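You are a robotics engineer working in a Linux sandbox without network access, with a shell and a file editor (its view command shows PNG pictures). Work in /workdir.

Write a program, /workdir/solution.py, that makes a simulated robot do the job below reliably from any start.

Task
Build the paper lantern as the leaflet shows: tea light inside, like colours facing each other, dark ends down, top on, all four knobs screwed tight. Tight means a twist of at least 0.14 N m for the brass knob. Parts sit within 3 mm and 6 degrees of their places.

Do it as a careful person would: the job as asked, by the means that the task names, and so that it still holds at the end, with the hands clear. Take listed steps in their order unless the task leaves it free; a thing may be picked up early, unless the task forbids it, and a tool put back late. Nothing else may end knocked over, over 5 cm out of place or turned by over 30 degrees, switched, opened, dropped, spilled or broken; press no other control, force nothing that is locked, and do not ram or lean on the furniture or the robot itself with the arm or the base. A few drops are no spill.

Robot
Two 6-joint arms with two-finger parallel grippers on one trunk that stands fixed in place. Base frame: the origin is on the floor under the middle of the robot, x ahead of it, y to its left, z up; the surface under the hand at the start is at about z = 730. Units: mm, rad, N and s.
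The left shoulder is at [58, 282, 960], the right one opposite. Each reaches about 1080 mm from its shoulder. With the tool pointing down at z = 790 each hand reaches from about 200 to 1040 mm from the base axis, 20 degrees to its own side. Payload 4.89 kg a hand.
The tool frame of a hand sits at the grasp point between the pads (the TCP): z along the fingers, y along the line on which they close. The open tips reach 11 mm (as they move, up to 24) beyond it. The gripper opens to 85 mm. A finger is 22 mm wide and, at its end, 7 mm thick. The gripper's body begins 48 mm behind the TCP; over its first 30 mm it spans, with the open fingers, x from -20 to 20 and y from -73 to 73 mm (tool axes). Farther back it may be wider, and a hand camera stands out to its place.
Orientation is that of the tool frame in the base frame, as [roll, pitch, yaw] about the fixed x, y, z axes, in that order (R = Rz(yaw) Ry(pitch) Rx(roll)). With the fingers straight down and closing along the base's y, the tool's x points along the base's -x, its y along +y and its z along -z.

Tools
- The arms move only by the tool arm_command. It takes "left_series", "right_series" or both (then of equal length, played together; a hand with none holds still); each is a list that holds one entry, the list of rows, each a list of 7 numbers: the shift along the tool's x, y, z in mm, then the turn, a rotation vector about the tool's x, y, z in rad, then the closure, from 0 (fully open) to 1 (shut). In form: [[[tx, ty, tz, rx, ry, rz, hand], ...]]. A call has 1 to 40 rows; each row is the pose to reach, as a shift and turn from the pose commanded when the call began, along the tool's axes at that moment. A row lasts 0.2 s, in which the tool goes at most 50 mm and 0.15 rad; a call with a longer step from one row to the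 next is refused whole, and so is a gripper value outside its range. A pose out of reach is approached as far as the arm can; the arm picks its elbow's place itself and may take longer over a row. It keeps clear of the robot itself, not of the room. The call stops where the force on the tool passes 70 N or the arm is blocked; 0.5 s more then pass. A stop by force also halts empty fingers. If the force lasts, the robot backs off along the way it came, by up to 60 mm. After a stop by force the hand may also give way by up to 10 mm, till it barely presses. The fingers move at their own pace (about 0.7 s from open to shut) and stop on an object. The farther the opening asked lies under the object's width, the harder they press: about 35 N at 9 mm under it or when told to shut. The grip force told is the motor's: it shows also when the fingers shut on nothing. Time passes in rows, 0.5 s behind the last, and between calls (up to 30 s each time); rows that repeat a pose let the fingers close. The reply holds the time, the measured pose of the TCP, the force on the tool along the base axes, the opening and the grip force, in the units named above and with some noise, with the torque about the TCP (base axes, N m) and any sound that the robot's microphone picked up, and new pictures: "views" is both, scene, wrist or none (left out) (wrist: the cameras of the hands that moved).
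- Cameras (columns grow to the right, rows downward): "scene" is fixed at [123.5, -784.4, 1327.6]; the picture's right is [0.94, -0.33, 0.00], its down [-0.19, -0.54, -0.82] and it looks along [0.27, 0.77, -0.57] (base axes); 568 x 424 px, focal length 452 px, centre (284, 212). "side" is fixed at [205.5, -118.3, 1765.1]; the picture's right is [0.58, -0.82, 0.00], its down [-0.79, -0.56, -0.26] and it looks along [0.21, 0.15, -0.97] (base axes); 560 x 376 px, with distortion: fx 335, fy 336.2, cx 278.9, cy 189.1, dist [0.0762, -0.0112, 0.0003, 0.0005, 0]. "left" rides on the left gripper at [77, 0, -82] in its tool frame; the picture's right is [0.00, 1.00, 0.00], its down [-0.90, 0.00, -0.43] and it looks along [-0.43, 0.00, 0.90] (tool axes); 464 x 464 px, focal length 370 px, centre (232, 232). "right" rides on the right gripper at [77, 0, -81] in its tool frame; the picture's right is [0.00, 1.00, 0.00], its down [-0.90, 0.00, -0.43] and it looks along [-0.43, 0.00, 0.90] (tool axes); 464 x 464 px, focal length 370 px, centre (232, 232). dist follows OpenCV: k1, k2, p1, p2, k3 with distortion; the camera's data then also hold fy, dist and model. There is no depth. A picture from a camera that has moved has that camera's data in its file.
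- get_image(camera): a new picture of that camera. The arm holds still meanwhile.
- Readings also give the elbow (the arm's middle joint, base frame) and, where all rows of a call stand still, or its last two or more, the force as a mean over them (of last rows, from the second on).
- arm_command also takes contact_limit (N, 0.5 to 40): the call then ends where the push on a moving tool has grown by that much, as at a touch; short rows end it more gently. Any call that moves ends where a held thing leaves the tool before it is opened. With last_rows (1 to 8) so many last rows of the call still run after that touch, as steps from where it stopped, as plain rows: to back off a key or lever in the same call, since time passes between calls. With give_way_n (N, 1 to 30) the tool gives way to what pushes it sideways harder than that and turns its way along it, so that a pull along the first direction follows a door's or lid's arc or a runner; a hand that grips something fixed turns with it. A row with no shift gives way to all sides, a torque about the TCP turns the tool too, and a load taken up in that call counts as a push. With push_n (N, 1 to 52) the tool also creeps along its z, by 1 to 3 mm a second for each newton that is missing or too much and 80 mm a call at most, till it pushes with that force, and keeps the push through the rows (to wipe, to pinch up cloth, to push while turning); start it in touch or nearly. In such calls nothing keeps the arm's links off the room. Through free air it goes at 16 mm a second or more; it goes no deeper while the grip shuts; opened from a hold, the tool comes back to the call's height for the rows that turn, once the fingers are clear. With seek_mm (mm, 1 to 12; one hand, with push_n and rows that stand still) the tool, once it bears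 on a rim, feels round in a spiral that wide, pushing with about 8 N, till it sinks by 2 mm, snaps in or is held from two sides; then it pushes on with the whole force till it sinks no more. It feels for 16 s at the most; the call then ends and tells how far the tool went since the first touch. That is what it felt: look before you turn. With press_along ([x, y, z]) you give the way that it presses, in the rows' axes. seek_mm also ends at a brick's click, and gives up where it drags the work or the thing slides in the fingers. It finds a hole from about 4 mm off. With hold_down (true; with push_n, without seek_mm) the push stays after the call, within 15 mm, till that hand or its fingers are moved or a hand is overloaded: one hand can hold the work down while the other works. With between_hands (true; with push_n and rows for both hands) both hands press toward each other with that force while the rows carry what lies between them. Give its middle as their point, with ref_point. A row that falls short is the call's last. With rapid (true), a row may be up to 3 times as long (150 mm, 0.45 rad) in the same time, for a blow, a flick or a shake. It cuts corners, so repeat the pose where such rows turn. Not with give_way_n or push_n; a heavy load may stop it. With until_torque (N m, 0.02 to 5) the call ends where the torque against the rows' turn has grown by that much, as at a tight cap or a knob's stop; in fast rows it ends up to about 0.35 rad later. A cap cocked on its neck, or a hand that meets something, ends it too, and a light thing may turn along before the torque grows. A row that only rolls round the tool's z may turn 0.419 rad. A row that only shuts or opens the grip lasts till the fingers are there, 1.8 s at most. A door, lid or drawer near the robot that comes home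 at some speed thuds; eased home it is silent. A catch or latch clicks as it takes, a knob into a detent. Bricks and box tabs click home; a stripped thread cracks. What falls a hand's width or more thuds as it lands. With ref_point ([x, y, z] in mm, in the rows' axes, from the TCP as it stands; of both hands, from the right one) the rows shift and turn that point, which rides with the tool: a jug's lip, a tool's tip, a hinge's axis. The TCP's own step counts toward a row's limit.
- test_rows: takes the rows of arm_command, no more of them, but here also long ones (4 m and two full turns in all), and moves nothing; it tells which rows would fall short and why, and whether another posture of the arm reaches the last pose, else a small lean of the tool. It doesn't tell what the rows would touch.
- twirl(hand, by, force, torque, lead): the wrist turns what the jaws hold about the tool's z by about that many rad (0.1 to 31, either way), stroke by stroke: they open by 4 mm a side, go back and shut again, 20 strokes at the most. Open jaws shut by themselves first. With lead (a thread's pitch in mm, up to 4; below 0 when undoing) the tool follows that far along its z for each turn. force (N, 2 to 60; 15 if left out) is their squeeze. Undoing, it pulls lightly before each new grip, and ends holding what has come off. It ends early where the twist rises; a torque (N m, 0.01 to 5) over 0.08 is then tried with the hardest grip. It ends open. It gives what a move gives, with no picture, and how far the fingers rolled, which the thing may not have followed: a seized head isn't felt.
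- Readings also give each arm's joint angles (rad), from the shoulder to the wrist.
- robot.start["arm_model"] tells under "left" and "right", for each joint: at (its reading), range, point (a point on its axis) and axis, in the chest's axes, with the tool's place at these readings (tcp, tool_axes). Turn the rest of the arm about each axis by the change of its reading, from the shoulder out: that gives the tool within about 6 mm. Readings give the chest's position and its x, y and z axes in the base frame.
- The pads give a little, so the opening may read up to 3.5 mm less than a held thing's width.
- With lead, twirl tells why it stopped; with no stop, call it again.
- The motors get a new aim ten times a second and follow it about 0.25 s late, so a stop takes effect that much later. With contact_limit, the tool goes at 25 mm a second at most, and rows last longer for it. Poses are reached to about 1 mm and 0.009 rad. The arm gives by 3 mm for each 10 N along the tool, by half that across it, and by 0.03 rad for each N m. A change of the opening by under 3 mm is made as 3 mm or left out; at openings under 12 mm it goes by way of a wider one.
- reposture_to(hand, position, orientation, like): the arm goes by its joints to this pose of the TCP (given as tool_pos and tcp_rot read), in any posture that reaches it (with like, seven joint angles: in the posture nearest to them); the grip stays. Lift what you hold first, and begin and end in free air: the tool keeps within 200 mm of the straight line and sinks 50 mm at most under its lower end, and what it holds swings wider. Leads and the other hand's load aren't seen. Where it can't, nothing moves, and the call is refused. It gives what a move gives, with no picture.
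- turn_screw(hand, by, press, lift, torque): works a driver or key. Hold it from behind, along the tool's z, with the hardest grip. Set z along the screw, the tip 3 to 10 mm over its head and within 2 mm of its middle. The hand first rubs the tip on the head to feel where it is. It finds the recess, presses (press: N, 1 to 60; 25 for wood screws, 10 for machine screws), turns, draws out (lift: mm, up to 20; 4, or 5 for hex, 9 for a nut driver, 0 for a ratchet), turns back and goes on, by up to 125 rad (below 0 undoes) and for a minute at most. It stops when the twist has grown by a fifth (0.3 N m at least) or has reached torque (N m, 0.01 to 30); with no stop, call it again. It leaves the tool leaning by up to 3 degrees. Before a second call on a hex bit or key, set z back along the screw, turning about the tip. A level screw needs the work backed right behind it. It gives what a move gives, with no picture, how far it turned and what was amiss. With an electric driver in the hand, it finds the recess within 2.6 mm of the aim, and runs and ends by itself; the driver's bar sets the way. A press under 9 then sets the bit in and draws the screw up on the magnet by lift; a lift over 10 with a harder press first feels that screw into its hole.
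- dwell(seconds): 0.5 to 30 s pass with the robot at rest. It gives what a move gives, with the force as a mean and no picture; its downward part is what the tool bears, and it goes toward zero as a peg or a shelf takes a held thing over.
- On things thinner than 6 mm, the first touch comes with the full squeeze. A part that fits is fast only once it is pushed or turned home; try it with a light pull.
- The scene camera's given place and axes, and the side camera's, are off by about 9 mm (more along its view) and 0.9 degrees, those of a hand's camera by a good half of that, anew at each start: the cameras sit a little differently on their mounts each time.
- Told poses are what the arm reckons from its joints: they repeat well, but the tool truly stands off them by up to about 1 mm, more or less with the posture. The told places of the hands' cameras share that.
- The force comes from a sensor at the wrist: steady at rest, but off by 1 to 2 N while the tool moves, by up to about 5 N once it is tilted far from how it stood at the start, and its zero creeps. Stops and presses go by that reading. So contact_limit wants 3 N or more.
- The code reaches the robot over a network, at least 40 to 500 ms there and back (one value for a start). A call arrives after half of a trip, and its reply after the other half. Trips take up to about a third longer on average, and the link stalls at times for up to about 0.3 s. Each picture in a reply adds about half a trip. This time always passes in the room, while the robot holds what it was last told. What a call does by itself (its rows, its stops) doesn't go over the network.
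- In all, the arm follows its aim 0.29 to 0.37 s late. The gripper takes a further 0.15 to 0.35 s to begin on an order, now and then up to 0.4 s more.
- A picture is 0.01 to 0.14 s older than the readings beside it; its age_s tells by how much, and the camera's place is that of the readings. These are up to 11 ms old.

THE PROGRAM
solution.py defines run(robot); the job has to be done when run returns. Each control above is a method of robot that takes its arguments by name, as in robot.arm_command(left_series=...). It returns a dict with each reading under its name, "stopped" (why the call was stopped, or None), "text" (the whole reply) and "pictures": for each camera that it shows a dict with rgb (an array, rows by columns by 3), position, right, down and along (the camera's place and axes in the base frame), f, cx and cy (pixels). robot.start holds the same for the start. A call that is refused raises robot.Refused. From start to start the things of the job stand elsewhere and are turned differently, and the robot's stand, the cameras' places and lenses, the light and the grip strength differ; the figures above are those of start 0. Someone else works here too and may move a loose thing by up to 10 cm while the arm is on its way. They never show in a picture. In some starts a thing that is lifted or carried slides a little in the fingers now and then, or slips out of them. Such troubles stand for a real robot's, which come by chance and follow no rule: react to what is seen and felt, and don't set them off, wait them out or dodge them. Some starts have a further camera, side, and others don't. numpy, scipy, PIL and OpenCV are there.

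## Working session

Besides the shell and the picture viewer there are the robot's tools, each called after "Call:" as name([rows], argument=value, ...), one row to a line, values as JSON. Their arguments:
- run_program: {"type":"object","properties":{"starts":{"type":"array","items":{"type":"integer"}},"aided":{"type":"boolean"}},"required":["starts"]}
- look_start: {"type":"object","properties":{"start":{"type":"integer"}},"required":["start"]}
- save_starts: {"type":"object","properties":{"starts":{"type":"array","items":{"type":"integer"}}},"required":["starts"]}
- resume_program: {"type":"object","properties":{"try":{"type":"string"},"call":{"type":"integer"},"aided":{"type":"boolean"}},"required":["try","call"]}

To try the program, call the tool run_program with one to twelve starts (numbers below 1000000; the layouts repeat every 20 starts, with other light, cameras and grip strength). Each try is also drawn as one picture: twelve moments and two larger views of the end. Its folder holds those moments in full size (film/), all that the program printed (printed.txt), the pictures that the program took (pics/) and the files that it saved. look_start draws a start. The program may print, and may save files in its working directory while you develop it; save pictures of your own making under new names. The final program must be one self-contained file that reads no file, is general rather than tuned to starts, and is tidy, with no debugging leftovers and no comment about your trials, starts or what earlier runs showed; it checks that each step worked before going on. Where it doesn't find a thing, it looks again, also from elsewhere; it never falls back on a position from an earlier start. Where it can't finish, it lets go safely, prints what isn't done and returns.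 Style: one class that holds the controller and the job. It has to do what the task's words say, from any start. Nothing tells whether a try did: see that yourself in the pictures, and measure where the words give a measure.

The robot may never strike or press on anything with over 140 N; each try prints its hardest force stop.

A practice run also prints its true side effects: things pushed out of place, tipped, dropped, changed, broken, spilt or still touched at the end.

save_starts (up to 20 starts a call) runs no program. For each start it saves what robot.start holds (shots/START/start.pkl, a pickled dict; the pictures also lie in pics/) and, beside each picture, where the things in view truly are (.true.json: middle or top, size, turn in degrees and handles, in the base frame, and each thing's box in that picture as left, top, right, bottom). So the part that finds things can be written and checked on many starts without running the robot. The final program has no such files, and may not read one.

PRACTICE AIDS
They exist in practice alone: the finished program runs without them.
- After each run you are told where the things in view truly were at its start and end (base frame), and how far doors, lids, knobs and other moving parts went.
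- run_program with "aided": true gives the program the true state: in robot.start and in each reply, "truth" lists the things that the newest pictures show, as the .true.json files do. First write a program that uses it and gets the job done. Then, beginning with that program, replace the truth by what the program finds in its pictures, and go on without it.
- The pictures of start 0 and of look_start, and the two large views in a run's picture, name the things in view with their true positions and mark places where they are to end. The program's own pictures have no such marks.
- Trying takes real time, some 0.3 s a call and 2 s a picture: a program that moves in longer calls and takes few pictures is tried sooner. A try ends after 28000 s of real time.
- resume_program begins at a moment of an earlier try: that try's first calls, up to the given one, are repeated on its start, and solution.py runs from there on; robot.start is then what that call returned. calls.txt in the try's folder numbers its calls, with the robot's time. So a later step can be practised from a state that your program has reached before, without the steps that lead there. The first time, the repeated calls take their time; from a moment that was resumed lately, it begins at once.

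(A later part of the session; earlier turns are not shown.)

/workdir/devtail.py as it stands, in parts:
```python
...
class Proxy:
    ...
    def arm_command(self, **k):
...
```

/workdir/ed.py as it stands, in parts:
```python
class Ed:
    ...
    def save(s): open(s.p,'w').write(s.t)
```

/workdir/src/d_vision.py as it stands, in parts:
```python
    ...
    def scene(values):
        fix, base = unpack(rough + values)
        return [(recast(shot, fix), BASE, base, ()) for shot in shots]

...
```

```bash
cd /workdir && cat src/a_head.py src/g_plan.py; cat ed.py mk.sh
```

```text
"""Builds the paper lantern: tea light, posts, panels, top and knobs, in the leaflet's order.

Units are mm, rad and N. Poses are 4x4 matrices. Parts are found by fitting their edges in the
pictures of the hand cameras, whose mounts are calibrated at the start of each run.
"""
from collections import Counter
from contextlib import suppress
from itertools import islice, product, takewhile
from types import SimpleNamespace

import cv2
import numpy as np
from scipy import fft, sparse
from scipy.optimize import least_squares
from scipy.sparse.csgraph import dijkstra
from scipy.spatial.transform import Rotation


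class Record(SimpleNamespace):
    """Named values; two records are equal only if they are the same one."""
    __eq__, __ne__, __hash__ = object.__eq__, object.__ne__, object.__hash__



# -------------------------------------------------------------------------- ways to take a part

SPARE = 18.0
PINCH_OPENING, TIPPING_OPENING, WALL_GAP = PANEL.width + SPARE, 40.0, 6.0


def within_wrist(tool):
    return tool[2, 2] < -0.6 and abs(hand_yaw(tool)) < 2.4


def strain(tool):
    """The cost of a tool pose for being far from straight down with the camera on the robot's side."""
    return 3 * (1 + tool[2, 2]) + abs(tool[2, 1]) + 0.13 * abs(hand_yaw(tool))


def rest_pose(part, held):
    """The tool's pose over the place on which a part stands, or else lies, that has this pose in the tool's frame."""
    if part is PANEL:
        frames = [shift(z=PANEL_SPANS[k % 2]) @ inverse(panel_edges(shift())[k]) for k in (0, 1, 3, 2)]
    else:
        frames = [shift(), *(shift(z=part.width / 2) @ spin(y=tilt) @ shift(z=-part.waist) for tilt in (1.57, -1.57))]
    return next((tool for tool in frames @ inverse(held) if tool[2, 2] < -0.65), None)


def next_grip(part, held):
    """The grip that follows when a part has been put down. A lying part is taken leaning toward its head. A panel
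    on an edge is taken by the middle of its head, or else by a corner nearer to it."""
    rest = rest_pose(part, held)
    frame = rest @ held
    if part is not PANEL:
        lean = pose(apply(frame, (0, 0, part.waist)), np.cross((0, 0, np.pi / 4), frame[:3, 2]))
        return lean @ hand_down(0, 0, part.grip - part.waist, hand_yaw(rest))
    if stands(frame):
        return frame @ shift(z=PANEL.grip) @ spin(y=np.pi)
    side = 1 if frame[0, 2] > -0.5 else -1
    width, height = PANEL_SPANS[::1 if abs(frame[2, 2]) < 0.5 else -1]
    return shift(side * width / 2, 0, height) @ spin(y=side * np.pi / 4) @ shift(z=-14) @ spin(y=np.pi)


def grasps(part, frame, ground):
    """Ways to take a part across its waist. A knob may also be taken anyhow, like a ball, to move it."""
    variants = [(frame, 0, False)]
    if part is POST:
        variants.append((turned_over(part, frame), 0, False))
    if part is KNOB:
        variants += [(shift(*middle_of(part, frame)) @ shift(z=-part.waist), aside, True) for aside in (0, -4, 4)]
    floor = max(ground, skin(solids_of(part, frame), 200)[:, 2].min() - 3 * (part is KNOB and not stands(frame)))
    rolls = np.arange(24) * np.pi / 12
    skews = np.abs(wrap(rolls, part.period)) if part.period else np.zeros(24)
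    usable = skews < (0.55 if part is POST and not stands(frame) else 0.01)
    leans = [0] if part in (PANEL, TOP) else np.arange(-9, 10) * np.pi / 12
    for (place, aside, anyhow), (roll, skew), lean in product(variants, zip(rolls[usable], skews[usable]), leans):
        held = spin(y=np.pi - lean) @ shift(-aside, 0, -part.waist)
        tool, rest = place @ spin(z=roll) @ inverse(held), rest_pose(part, held)
        if within_wrist(tool):
            room = min(bite_room(tool, part.width, tool[2, 3] - floor), bite_room(rest, part.width, rest[2, 3]))
            detours = 3 if anyhow else 2 if abs(lean) > 0.9 else int(lean != 0)
            cost = strain(tool) + 3 * detours + lean ** 2 / 4 + skew + abs(aside) / 8
            full = [room] if room > (-3 if part is POST else 0.5) else []
            shallow = [2.0] if room > 4 and part in (POST, KNOB) else []
            for bite in full + shallow:
                yield Record(frame=place @ spin(z=roll), tool=tool @ setback(part, bite), direct=not detours,
                             cost=cost + 1.5 * (bite < room))


def pinches(frame, ground):
    """Ways to pinch an edge of a fallen panel. Where the hand can't get in line with the panel, one finger
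    goes under the edge, and the panel turns with the fingers as they close."""
    corners = np.vstack([list(product(*bounds.T)) for bounds in hand_blocks(PINCH_OPENING)])
    choices = (0, -28, 28), (0, -0.3, 0.3, -0.6, 0.6), (0, -0.4, 0.4), (0, np.pi), (24, 12, 8)
    for (k, edge), along, tilt, lean, turn, depth in product(enumerate(panel_edges(frame)), *choices):
        hinge = edge @ shift(along) @ spin(x=tilt)
        tips = hinge @ shift(0, -7 * tilt, 0) @ spin(y=lean) @ shift(z=-depth) @ spin(z=turn) @ spin(y=np.pi)
        tool = tips @ shift(z=-tip_depth(PINCH_OPENING))
        if within_wrist(tool) and depth * abs(tilt) < 8 and apply(tool, corners)[:, 2].min() > ground:
            cost = strain(tool) + 2 * abs(tilt) + abs(lean) + abs(along) / 80 - depth / 24 + 0.3 * min(k, 4 - k)
            yield Record(frame=hinge @ shift(-along) @ inverse(edge) @ frame, tool=tool, direct=False, cost=cost)


def tips_at(point, opening):
    """Ways to put the finger tips at a point from above."""
    for yaw, lean in product(np.arange(-9, 10) * np.pi / 12, (0, -0.45, 0.45)):
        heel = hand_down(*point, yaw, lean)
        tool = heel @ shift(FINGER_HALF_WIDTH * np.sign(lean), 0, -tip_depth(opening))
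        yield Record(heel=heel, tool=tool, opening=opening, cost=strain(tool) + abs(lean))


def presses(part, frame, turn):
    """Ways to press both finger tips on a flat thing; to turn it, they have to be far apart."""
    blocks = part.solids[0][1][-1 if part is RACK else 0]
    others = ([0], (0, -26, 26)) if part is PANEL else ((-67, -22, 22, 67), [0])
    for opening, spot in product((76, 50, 0), product((0, -22, 22), *others)):
        point = apply(frame, blocks.mean(axis=0) + spot)
        for way in tips_at((*point[:2], apply(frame, blocks)[:, 2].max()), opening):
            tips = apply(way.heel, [(0, side * (opening / 2 + 3.5), 1) for side in (-1, 1)])
            if all(gap(frame, blocks[None], [tip]) < 2 for tip in tips):
                way.cost += length(spot) / 40 + (0.1 + turn) * (76 - opening) / 20
                yield way


def shoves(part, frame, heading, table):
    """Ways to set the shut fingers down behind a part, on the table or on a thing, to push it along heading."""
    axes = upright(*middle_of(part, frame)[:2], table, np.arctan2(heading[1], heading[0]))
    points = apply(inverse(axes), skin(solids_of(part, frame), 2))
    for aside, level in product((0, -18, 18, -36, 36), (0, BOARD_HEIGHT, BASE_HEIGHT, RACK_HEIGHT)):
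        x, y, z = (points[np.abs(points[:, 1] - aside) < 14] - (0, aside, level)).T
        rear = x - np.sqrt(14 ** 2 - y ** 2)
        if len(x) > 20 and z[rear < rear.min() + 3].max() > (3 if level else 0):
            for way in tips_at(apply(axes, (rear.min() - 3, aside, level + 1)), 0):
                way.cost += abs(aside) / 15 + level / 20
                yield way


def tipping(span, side):
    """Tool poses that tip up a flat panel and bring the fingers round its edge, and the panel's move. They are
    given in a frame at the foot of a wall that the panel touches, with x pointing away from the wall.

    The narrow side of one finger lifts the edge by friction, pushing a little all the while. The other
    finger, now lower, takes the edge over, raises it, and turns its pad to it."""
    half, tip = TIPPING_OPENING / 2, tip_depth(TIPPING_OPENING)
    first, second = (-FINGER_HALF_WIDTH, side * (half + 4.5), -tip), (-FINGER_HALF_WIDTH, -side * half, 14 - tip)

    def hand(angle, push, y, yaw, roll, contact):
        place = shift(span * np.cos(angle) - push, side * y, span * np.sin(angle))
        return place @ spin(z=-side * yaw) @ spin(x=-side * roll) @ spin(y=np.pi) @ shift(*contact)

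    heights = np.arange(0, 0.34 * span, 2.0)
    angles, pushes = np.arcsin(heights / span), np.interp(heights, (0, 12, 36), (2.5, 7.3, 12.1))
    poses = [hand(angle, push, -half, 0.07, min(z / 60, 0.33), first)
             for angle, push, z in zip(angles, pushes, heights)]
    poses += [hand(angle, pushes[-1] + 0.5, half + 2, -0.07, 0.33 + 0.25 * (angle - angles[-1]), second)
              for angle in np.linspace(angles[-1], 0.8, 9)]
    poses += [hand(0.8 + 0.15 * share, pushes[-1] + 0.5, (half + 2) * (1 - share), share * np.pi / 2,
                   min(0.45 + 0.6 * share, 0.6), second) for share in np.linspace(0.1, 1, 10)]
    move = shift(-pushes[-1]) @ spin(y=0.45 - np.pi / 2)
    edge = move @ shift(span) @ spin(y=np.pi / 2) @ spin(z=-side * np.pi / 2)
    poses += [edge @ shift(0, -side * y, z) @ spin(y=np.pi) for y, z in ((half - 1, 6), (half - 1, -10), (0, -10))]
    return np.array(poses), move


def slide_ways(frame, solids, front, back):
    """The ways in which a panel can be slid over the table from its pose, avoiding the solids as far as it can.
    Gives a function that tells the cost of the way to a level pose (x toward head or foot) and the way's moves."""
    cell, turns, middle = 5.0, 12, middle_of(PANEL, frame)
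    level = frame[:3, 2] if abs(frame[2, 2]) < abs(frame[2, 0]) else np.cross(frame[:3, 0], (0, 0, 1))
    start = upright(*middle[:2], 0, np.arctan2(level[1], level[0]))
    grid, lowest = level_grid(middle, 420, cell, 0), skin(solids_of(PANEL, frame), 200)[:, 2].min()
    blocked = np.float32((grid[..., 0] < front - 18) | (grid[..., 0] > back))
    for place, bounds in [(place, bounds) for place, blocks in solids for bounds in blocks]:
        corners = apply(place, list(product(*bounds.T)))
        hull = cv2.convexHull(np.int32((corners[:, :2] - grid[0, 0, :2]) / cell * 16))
        size = np.ptp(corners, axis=0)
        weight = 0.03 if corners[:, 2].max() < lowest + 3 else 8 if size[2] > 60 or size.max() < 40 else 1
        blocked = np.maximum(blocked, cv2.fillConvexPoly(0 * blocked, hull, weight, shift=4))
    costs = []
    for k in range(turns):
        local = apply(spin(z=-yaw_of(start) - k * np.pi / turns), level_grid((0, 0), 90, cell, 0))[..., :2]
        beyond = np.max(np.abs(local) - np.divide(PANEL_SPANS, 2), axis=-1)
        costs.append(1 + cv2.filter2D(blocked, -1, np.float32(np.exp(-np.maximum(beyond + 4, 0) / 3))).clip(0))
    costs, nodes = np.array(costs), np.arange(turns * blocked.size).reshape(turns, *blocked.shape)
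    costs[:, [0, -1]] = costs[:, :, [0, -1]] = 1e6
    steps = [(0, 0, 1), (0, 1, 0), (0, 1, 1), (0, 1, -1), (1, 0, 0)]
    weights = [(costs + np.roll(costs, step, (0, 1, 2))) * cell / 2 * length(np.multiply(step, (3, 1, 1)))
               for step in steps]
    ends = np.tile(nodes.ravel(), len(steps)), np.ravel([np.roll(nodes, step, (0, 1, 2)) for step in steps])
    origin = nodes[0, len(grid) // 2, len(grid) // 2]
    totals, before = dijkstra(sparse.csr_matrix((np.ravel(weights), ends)), False, origin, True)

    def way_to(goal):
        column, row = np.round((goal[:2, 3] - grid[0, 0, :2]) / cell).astype(int).clip(0, len(grid) - 1)
        chain = [nodes[round((yaw_of(goal) - yaw_of(start)) * turns / np.pi) % turns, row, column]]
        while chain[-1] != origin:
            chain.append(before[chain[-1]])
        ks, rows, columns = np.unravel_index(chain[::-1], nodes.shape)
        yaws = np.unwrap([*(yaw_of(start) + ks * np.pi / turns), yaw_of(goal)], period=np.pi)
        places = [*grid[rows, columns, :2], goal[:2, 3]]
        return totals[chain[0]], np.array([upright(*at, 0, yaw) for at, yaw in zip(places, yaws)]) @ inverse(start)

    return way_to


def wall_sites(frame, walls, way_to):
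    """Places where a panel can lie flat before a side of one of the walls, with the ways there."""
    for wall, k, span in product(walls, range(4), PANEL_SPANS):
        half = wall.part.solids[0][1][0, 1, :2]
        side = wall.frame @ spin(z=k * np.pi / 2) @ shift(half[k % 2])
        reach = half[1 - k % 2] - 35
        for along in np.clip([apply(inverse(side), middle_of(PANEL, frame))[1], 0, -30, 30], -reach, reach):
            foot = side @ shift(0, along)
            cost, moves = way_to(foot @ upright(WALL_GAP + span / 2, 0, 0, np.pi / 2 * (span != PANEL_HEIGHT)))
            yield Record(wall=(wall.part.name, k), foot=foot, span=span, moves=moves, cost=cost + 2 * abs(along))


def straight(way, distance):
    """Level moves in steps of 5 mm."""
    return np.array([shift(*(unit(way[:2]) * along)) for along in np.arange(0, distance + 1, 5)])


def ways_down(frame, fixed, movable, front):
    """Straight slides that take a tilted panel off what it rests on. They end at the fixed points and shove the
    movable ones as little as they can. A cost of 100 is that of staying."""
    def meeting(move, points):
        across, rise, along = apply(inverse(move @ frame @ shift(z=PANEL_HEIGHT / 2)), points).T
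        beyond = np.maximum(np.abs(across) - PANEL_SPANS[1] / 2, np.abs(along) - PANEL_SPANS[0] / 2)
        return np.any((beyond < -2) & (np.abs(rise * np.sign(frame[2, 1]) - 6) < 3.5)), np.sum(beyond < 2)

    def overlap(move):
        return meeting(move, fixed)[1] + meeting(move, movable)[1]

    def possible(move):
        return not meeting(move, fixed)[0] and middle_of(PANEL, move @ frame)[0] > front + 35

    for k, way in enumerate(circle(1, 0, count=24)[:, :3]):
        moves = list(takewhile(possible, straight(way, 150)))
        knocks = np.cumsum([meeting(move, movable)[0] for move in moves])
        costs = [100 * overlap(move) / max(overlap(shift()), 1) + 12 * knocks[n] + n for n, move in enumerate(moves)]
        if len(costs) > 1:
            yield Record(number=k, moves=straight(way, 5 * np.argmin(costs[1:]) + 15), cost=min(costs[1:]))


def ways_out(part, frame, points):
    """Short straight slides that take a part away from the points, the best first."""
    ways = [straight(way, 45) for way in circle(1, 0)[:, :3]]
    return sorted(ways, key=lambda moves: -sum(gap(move @ frame, part.solids[0][1], points) for move in moves[::3]))
class Ed:
    def __init__(s,p): s.p='/workdir/'+p; s.t=open(s.p).read()
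    def rep(s,a,b,n=1):
        assert s.t.count(a)==n,(a,s.t.count(a)); s.t=s.t.replace(a,b); return s
    def between(s,a,b,new):
        i=s.t.index(a); j=s.t.index(b,i); s.t=s.t[:i]+new+s.t[j:]; return s
    def save(s): open(s.p,'w').write(s.t)
#!/bin/bash
# usage: mk.sh final | mk.sh "python config"
cd /workdir
if [ "$1" = final ]; then cat src/[a-z]_*.py > solution.py; else
cat src/[a-z]_*.py > solution.py; python3 - "$1" >> solution.py <<'P'
import sys
print(open('/workdir/devtail.py').read().replace('#CONFIG','DROP={}; SKIP=(); DATASET=False; SEED=0; MAXDROP=9; AGAIN=0; NOSCREW=0; HANDLINGS=20; TRIES=6\n'+sys.argv[1]))
P
fi
python3 -m py_compile solution.py && wc -l solution.py
```

```bash
cd /workdir && ls runs | tail -15; ls runs/050_start124; cat runs/050_start124/printed.txt; tail -80 runs/050_start124/calls.txt | cut -c1-220
```

```text
048_start125
048_start128
049_start111
050_start120
050_start121
050_start122
050_start123
050_start124
050_start126
050_start127
050_start129
050_start130
050_start131
050_start135
050_start148
calls.txt
film
film.png
pics
printed.txt
solution.py
the top is no longer where it was; trying again
the camera doesn't reach the place; trying again
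the arm was stopped on its way; trying again
the arm was stopped on its way; trying again
the arm was stopped on its way; trying again
the arm was stopped on its way; trying again
the arm was stopped on its way; trying again
the arm was stopped on its way; trying again
the arm was stopped on its way; trying again
the arm was stopped on its way; trying again
the arm was stopped on its way; trying again
the arm was stopped on its way; trying again
the arm was stopped on its way; giving up
Not done: knob, knob
477 1190.0 s test_rows
478 1190.1 s test_rows
479 1190.3 s test_rows
480 1190.5 s test_rows
481 1190.6 s test_rows
482 1190.8 s test_rows
483 1191.0 s test_rows
484 1191.1 s test_rows
485 1191.3 s test_rows
486 1191.4 s test_rows
487 1191.6 s test_rows
488 1191.7 s test_rows
489 1192.0 s test_rows
490 1192.2 s test_rows
491 1192.3 s test_rows
492 1192.5 s test_rows
493 1192.6 s test_rows
494 1192.8 s test_rows
495 1192.9 s test_rows
496 1193.1 s test_rows
497 1193.2 s test_rows
498 1193.4 s test_rows
499 1193.6 s test_rows
500 1193.8 s test_rows
501 1193.9 s test_rows
502 1194.0 s test_rows
503 1194.2 s test_rows
504 1194.4 s test_rows
505 1194.5 s test_rows
506 1194.7 s test_rows
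507 1194.8 s test_rows
508 1195.0 s test_rows
509 1195.2 s test_rows
510 1195.3 s test_rows
511 1195.5 s test_rows
512 1195.7 s test_rows
513 1195.8 s test_rows
514 1196.0 s test_rows
515 1196.2 s test_rows
516 1196.3 s test_rows
517 1196.5 s test_rows
518 1196.6 s test_rows
519 1196.8 s test_rows
520 1197.0 s test_rows
521 1197.1 s test_rows
522 1197.3 s test_rows
523 1197.4 s test_rows
524 1197.6 s test_rows
525 1197.7 s test_rows
526 1197.9 s test_rows
527 1198.0 s test_rows
528 1198.2 s test_rows
529 1198.3 s test_rows
530 1198.5 s test_rows
531 1198.7 s test_rows
532 1198.8 s test_rows
533 1199.0 s test_rows
534 1199.1 s test_rows
535 1199.3 s test_rows
536 1199.4 s test_rows
537 1199.6 s test_rows
538 1199.8 s test_rows
539 1199.9 s test_rows
540 1200.1 s test_rows
541 1200.2 s test_rows
542 1200.4 s test_rows
543 1202.4 s arm_command
544 1206.8 s arm_command
545 1207.7 s arm_command
546 1208.7 s arm_command
547 1209.8 s arm_command
548 1210.7 s arm_command
549 1211.7 s arm_command
550 1212.7 s arm_command
551 1213.7 s arm_command
552 1214.8 s arm_command
553 1215.8 s arm_command
554 1216.8 s arm_command
555 1217.8 s arm_command
556 1218.8 s arm_command
```

```bash
cd /workdir && cp solution.py keep_solution.py && cat > solution.py <<'E'
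import numpy as np
from scipy.spatial.transform import Rotation
def run(robot):
    r = robot.start
    def show(r, tag):
        print(tag, r.get("stopped"), '|', r["text"][:900].replace("\n", " ; "))
    show(r, 'start')
    def R(r, h): return Rotation.from_euler("xyz", r[h + "_tcp_rot"]).as_matrix()
    def move(r, h, d, n):
        v = R(r, h).T @ np.array(d, float)
        rows = [[*map(float, v * (k + 1) / n), 0, 0, 0, 0.0] for k in range(n)]
        return robot.arm_command(**{h + "_series": [rows + rows[-1:] * 2]}, views="scene")
    r = move(r, 'right', (0, 0, 60), 4); show(r, 'up')
    r = move(r, 'left', (0, 150, 0), 5); show(r, 'left away')
    r = move(r, 'right', (0, 0, 60), 4); show(r, 'up again')
    r = move(r, 'right', (0, -150, 0), 5); show(r, 'aside')
E
cat runs/050_start124/calls.txt | awk '$4!="test_rows"' | tail -30
```

```text
414 1139.8 s get_image
416 1144.8 s arm_command
417 1144.9 s get_image
421 1151.5 s arm_command
422 1151.6 s get_image
424 1156.7 s arm_command
425 1156.8 s get_image
426 1157.9 s arm_command
427 1160.9 s arm_command
428 1161.9 s arm_command
429 1163.8 s arm_command
430 1166.2 s arm_command
432 1173.4 s arm_command
433 1179.3 s arm_command
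434 1181.1 s arm_command
435 1183.3 s arm_command
543 1202.4 s arm_command
544 1206.8 s arm_command
545 1207.7 s arm_command
546 1208.7 s arm_command
547 1209.8 s arm_command
548 1210.7 s arm_command
549 1211.7 s arm_command
550 1212.7 s arm_command
551 1213.7 s arm_command
552 1214.8 s arm_command
553 1215.8 s arm_command
554 1216.8 s arm_command
555 1217.8 s arm_command
556 1218.8 s arm_command
```

Call:
resume_program(try="050_start124", call=545, aided=true)

```text
start 124: the program ran to its end; ended at 1216 s after 4 calls; force stops 0; side effects: none; picture: runs/051_start124/film.png
truly, at the start (base frame, mm): lantern base middle [463.0, 75.0, 802.0], turned -75.0 degrees; battery tea light middle [487.0, -175.0, 756.0], turned -96.0 degrees; grooved post middle [559.0, -108.0, 793.0], turned -96.0 degrees; grooved post middle [554.0, -158.0, 793.0], turned -96.0 degrees; grooved post middle [549.0, -207.0, 793.0], turned -96.0 degrees; grooved post middle [543.0, -257.0, 793.0], turned -96.0 degrees; orange paper panel middle [427.0, 310.0, 790.0], turned -87.0 degrees; pink paper panel middle [472.0, 312.0, 790.0], turned -87.0 degrees; orange paper panel middle [517.0, 314.0, 790.0], turned -87.0 degrees; pink paper panel middle [562.0, 315.0, 790.0], turned -87.0 degrees; lantern top middle [646.0, 103.0, 753.0], turned -83.0 degrees; brass knob middle [433.0, -94.0, 749.0], turned -96.0 degrees; brass knob middle [642.0, -298.0, 741.0], turned 81.0 degrees; brass knob middle [649.0, -176.0, 741.0], turned 7.0 degrees; brass knob middle [636.0, -208.0, 740.0], turned 104.0 degrees; post holder middle [490.0, -176.0, 749.0], turned -96.0 degrees
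truly, at the end (base frame, mm): lantern base middle [463.0, 75.0, 802.0], turned -75.0 degrees; battery tea light middle [463.0, 74.0, 765.0], turned -81.0 degrees; grooved post middle [499.0, 135.0, 802.0], turned -166.0 degrees; grooved post middle [524.0, 39.0, 802.0], turned -165.0 degrees; grooved post middle [402.0, 110.0, 802.0], turned -164.0 degrees; grooved post middle [427.0, 14.0, 802.0], turned -75.0 degrees; orange paper panel middle [511.0, 86.0, 804.0], turned -75.0 degrees; pink paper panel middle [451.0, 123.0, 804.0], turned 15.0 degrees; orange paper panel middle [415.0, 62.0, 804.0], turned -75.0 degrees; pink paper panel middle [477.0, 27.0, 804.0], turned 14.0 degrees; lantern top middle [463.0, 75.0, 880.0], turned -76.0 degrees; brass knob middle [499.0, 136.0, 876.0], turned -118.0 degrees; brass knob middle [642.0, -298.0, 741.0], turned 81.0 degrees; brass knob middle [524.0, 39.0, 876.0], turned -56.0 degrees; brass knob middle [613.0, 135.0, 741.0], turned -172.0 degrees; lantern leaflet middle [874.0, 60.0, 863.0], turned -100.0 degrees
.02, -0.04] ; left_grip_width: 84.9 ; left_grasp_force: 0.1 ; left_joint angles: [-0.705, -0.119, 0.0, 1.847, 1.726, 1.569, -0.71] ; left_elbow: [26.0, 382.0, 1381.7] ; right_tool_pos: [589.1, 176.4, 912.0] ; right_tcp_rot: [3.14, -0.784, -1.044] ; right_contact_force: [1.5, -0.6, -1.2] ; right_mean force: [1.58, -0.65, -1.08] ; right_torque: [-0.07, 0.11, -0.09] ; right_grip_width: 84.9 ; right_grasp_force: 0.1 ; right_joint angles: [0.878, 1.068, 0.0, 0.628, 1.365, 2.295, -1.093] ; right_elbow: [291.9, -129.1, 1164.9] ; left joints allow a turn about the tool's z of: [2.269, -3.665] ; chest position: [0.1, -0.1, 959.9] ; chest axes: [[1.0, 0.0, 0.0], [0.0, 1.0, 0.0], [0.0, 0.0, 1.0]]
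up again None | t: 1213.8 ; left_tool_pos: [479.6, 600.6, 1079.2] ; left_tcp_rot: [-3.14, 0.002, 3.136] ; left_contact_force: [-0.3, -1.0, -0.5] ; left_mean force: [-0.16, -0.97, -0.67] ; left_torque: [0.12, -0.02, -0.04] ; left_grip_width: 84.9 ; left_grasp_force: 0.0 ; left_joint angles: [-0.705, -0.119, 0.0, 1.847, 1.726, 1.569, -0.71] ; left_elbow: [26.0, 382.0, 1381.7] ; right_tool_pos: [589.6, 176.4, 972.5] ; right_tcp_rot: [3.14, -0.784, -1.044] ; right_contact_force: [1.9, -0.3, -0.4] ; right_mean force: [1.67, -0.4, -0.25] ; right_torque: [-0.04, 0.19, -0.13] ; right_grip_width: 84.9 ; right_grasp_force: 0.0 ; right_joint angles: [0.878, 1.054, 0.0, 0.501, 1.223, 2.295, -1.094] ; right_elbow: [290.9, -130.8, 1170.1] ; right joints allow a turn about the tool's z of: [4.014, -1.92] ; chest position: [0.1, -0.1, 959.9] ; chest axes: [[1.0, 0.0, 0.0], [0.0, 1.0, 0.0], [0.0, 0.0, 1.0]]
aside None | t: 1216.0 ; left_tool_pos: [479.5, 600.5, 1079.2] ; left_tcp_rot: [-3.14, 0.002, 3.136] ; left_contact_force: [-0.4, -0.8, -0.6] ; left_mean force: [-0.24, -0.88, -0.77] ; left_torque: [0.07, -0.05, -0.03] ; left_grip_width: 84.9 ; left_grasp_force: 0.0 ; left_joint angles: [-0.705, -0.119, 0.0, 1.847, 1.726, 1.569, -0.71] ; left_elbow: [26.0, 382.0, 1381.7] ; right_tool_pos: [588.9, 25.7, 972.2] ; right_tcp_rot: [3.14, -0.784, -1.044] ; right_contact_force: [1.6, -0.2, -0.7] ; right_mean force: [1.57, -0.76, -0.76] ; right_torque: [-0.06, 0.14, -0.12] ; right_grip_width: 84.9 ; right_grasp_force: 0.1 ; right_joint angles: [0.747, 0.661, 0.0, 1.248, 1.693, 2.33, -1.264] ; right_elbow: [247.0, -236.9, 1295.0] ; right joints allow a turn about the tool's z of: [4.189, -1.745] ; chest position: [0.1, -0.2, 959.9] ; chest axes: [[1.0, 0.0, 0.0], [0.0, 1.0, 0.0], [0.0, 0.0, 1.0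]]
```

```bash
cd /workdir && cp keep_solution.py solution.py && cut -c1-420 runs/051_start124/printed.txt; ls runs/051_start124/pics
```

```text
start None | t: 1207.7 ; left_tool_pos: [479.7, 450.7, 1079.2] ; left_tcp_rot: [-3.14, 0.002, 3.136] ; left_contact_force: [-0.5, -0.6, -0.8] ; left_torque: [0.05, -0.06, -0.01] ; left_grip_width: 84.9 ; left_grasp_force: 0.0 ; left_joint angles: [-0.398, -0.213, 0.0, 1.922, 1.71, 1.569, -0.403] ; left_elbow: [-19.9, 379.0, 1375.1] ; right_tool_pos: [589.0, 176.3, 912.1] ; right_tcp_rot: [3.14, -0.784, -1.044] ; righ
up None | t: 1209.4 ; left_tool_pos: [479.7, 450.7, 1079.2] ; left_tcp_rot: [-3.14, 0.002, 3.136] ; left_contact_force: [-0.5, -0.4, -1.1] ; left_torque: [0.03, -0.08, -0.01] ; left_grip_width: 84.9 ; left_grasp_force: 0.1 ; left_joint angles: [-0.398, -0.213, 0.0, 1.922, 1.71, 1.569, -0.403] ; left_elbow: [-19.9, 379.0, 1375.1] ; right_tool_pos: [589.1, 176.3, 912.0] ; right_tcp_rot: [3.14, -0.784, -1.044] ; right_c
left away None | t: 1211.7 ; left_tool_pos: [479.6, 600.8, 1079.1] ; left_tcp_rot: [-3.14, 0.002, 3.138] ; left_contact_force: [0.1, -0.8, -0.7] ; left_mean force: [-0.3, -0.29, -0.25] ; left_torque: [0.09, 0.02, -0.04] ; left_grip_width: 84.9 ; left_grasp_force: 0.1 ; left_joint angles: [-0.705, -0.119, 0.0, 1.847, 1.726, 1.569, -0.71] ; left_elbow: [26.0, 382.0, 1381.7] ; right_tool_pos: [589.1, 176.4, 912.0] ; rig
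up again None | t: 1213.8 ; left_tool_pos: [479.6, 600.6, 1079.2] ; left_tcp_rot: [-3.14, 0.002, 3.136] ; left_contact_force: [-0.3, -1.0, -0.5] ; left_mean force: [-0.16, -0.97, -0.67] ; left_torque: [0.12, -0.02, -0.04] ; left_grip_width: 84.9 ; left_grasp_force: 0.0 ; left_joint angles: [-0.705, -0.119, 0.0, 1.847, 1.726, 1.569, -0.71] ; left_elbow: [26.0, 382.0, 1381.7] ; right_tool_pos: [589.6, 176.4, 972.5] ; r
aside None | t: 1216.0 ; left_tool_pos: [479.5, 600.5, 1079.2] ; left_tcp_rot: [-3.14, 0.002, 3.136] ; left_contact_force: [-0.4, -0.8, -0.6] ; left_mean force: [-0.24, -0.88, -0.77] ; left_torque: [0.07, -0.05, -0.03] ; left_grip_width: 84.9 ; left_grasp_force: 0.0 ; left_joint angles: [-0.705, -0.119, 0.0, 1.847, 1.726, 1.569, -0.71] ; left_elbow: [26.0, 382.0, 1381.7] ; right_tool_pos: [588.9, 25.7, 972.2] ; right
603_scene.json
603_scene.png
604_scene.json
604_scene.png
605_scene.json
605_scene.png
606_scene.json
606_scene.png
```

```bash
cd /workdir && sed -n 2p runs/051_start124/printed.txt; python - <<'E'
from PIL import Image
ims=[Image.open(f'/workdir/runs/051_start124/pics/{n}_scene.png') for n in (603,604,605,606)]
w,h=ims[0].size
S=Image.new('RGB',(2*w,2*h))
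for i,im in enumerate(ims): S.paste(im,((i%2)*w,(i//2)*h))
S.save('/workdir/v/a.png')
E
```

```text
up None | t: 1209.4 ; left_tool_pos: [479.7, 450.7, 1079.2] ; left_tcp_rot: [-3.14, 0.002, 3.136] ; left_contact_force: [-0.5, -0.4, -1.1] ; left_torque: [0.03, -0.08, -0.01] ; left_grip_width: 84.9 ; left_grasp_force: 0.1 ; left_joint angles: [-0.398, -0.213, 0.0, 1.922, 1.71, 1.569, -0.403] ; left_elbow: [-19.9, 379.0, 1375.1] ; right_tool_pos: [589.1, 176.3, 912.0] ; right_tcp_rot: [3.14, -0.784, -1.044] ; right_contact_force: [1.7, -0.7, -0.9] ; right_torque: [-0.03, 0.15, -0.11] ; right_grip_width: 84.9 ; right_grasp_force: 0.1 ; right_joint angles: [0.878, 1.068, 0.0, 0.628, 1.365, 2.295, -1.093] ; right_elbow: [291.9, -129.1, 1164.9] ; right hand out of reach, approached as far as the arm can: row 1 (row 1: the arm would meet the other arm; short by 15.0 mm and 0.0 rad) ; right joints allow a turn about the tool's z of: [4.014, -1.92] ; chest position: [0.1, -0.1, 959.9] ; chest axes: [[1.0, 0.0, 0.0], [0.0, 1.0, 0.0], [0.0, 0.0,
```

View /workdir/v/a.png

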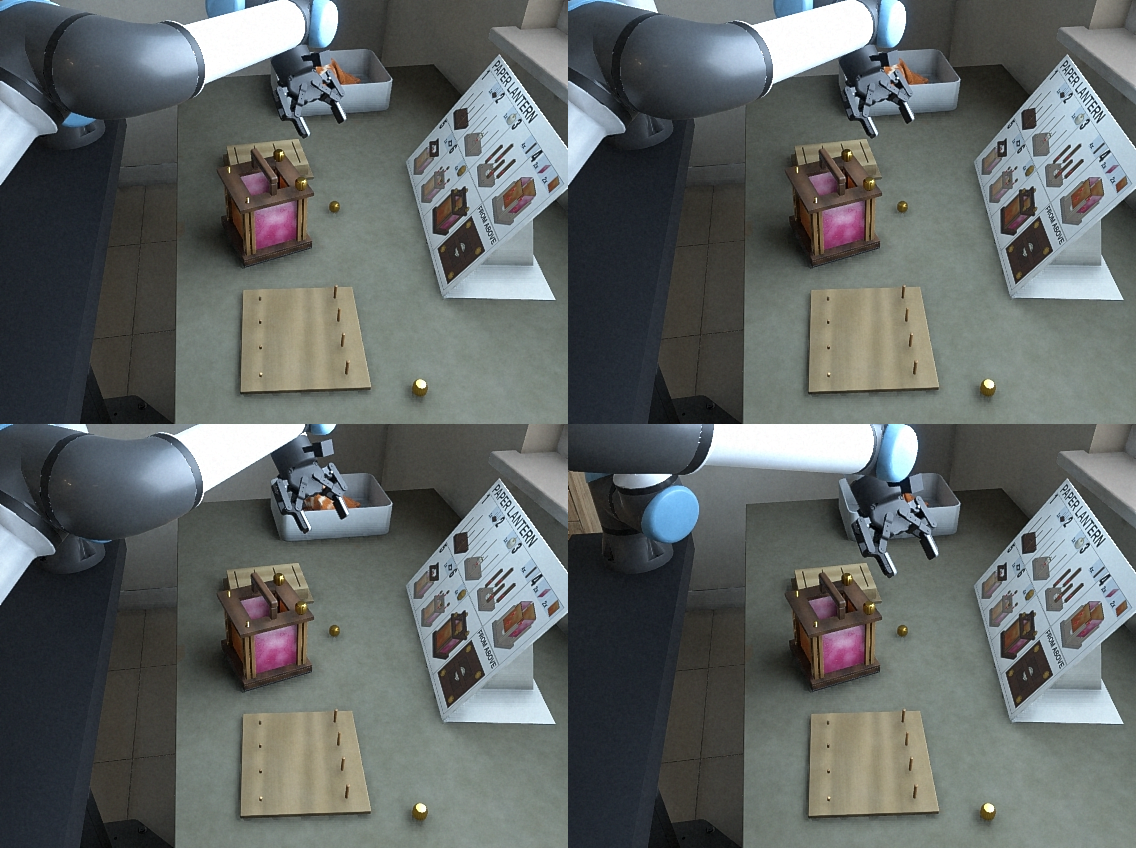

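```bash
cd /workdir && ls shots | head -50 | tr '\n' ' '; python - <<'E'
from PIL import Image
import glob,os
ims=[]
for n in range(20):
    p=glob.glob(f'/workdir/shots/{n}/pics/*scene.png')
    if p: ims.append(Image.open(p[0]).convert('RGB').resize((380,284)))
print(len(ims))
S=Image.new('RGB',(5*380,4*284))
for i,im in enumerate(ims): S.paste(im,((i%5)*380,(i//5)*284))
S.save('/workdir/v/a.png')
E
```

```text
0 1 10 11 12 13 14 15 16 17 18 19 2 3 4 5 6 7 8 9 20
```

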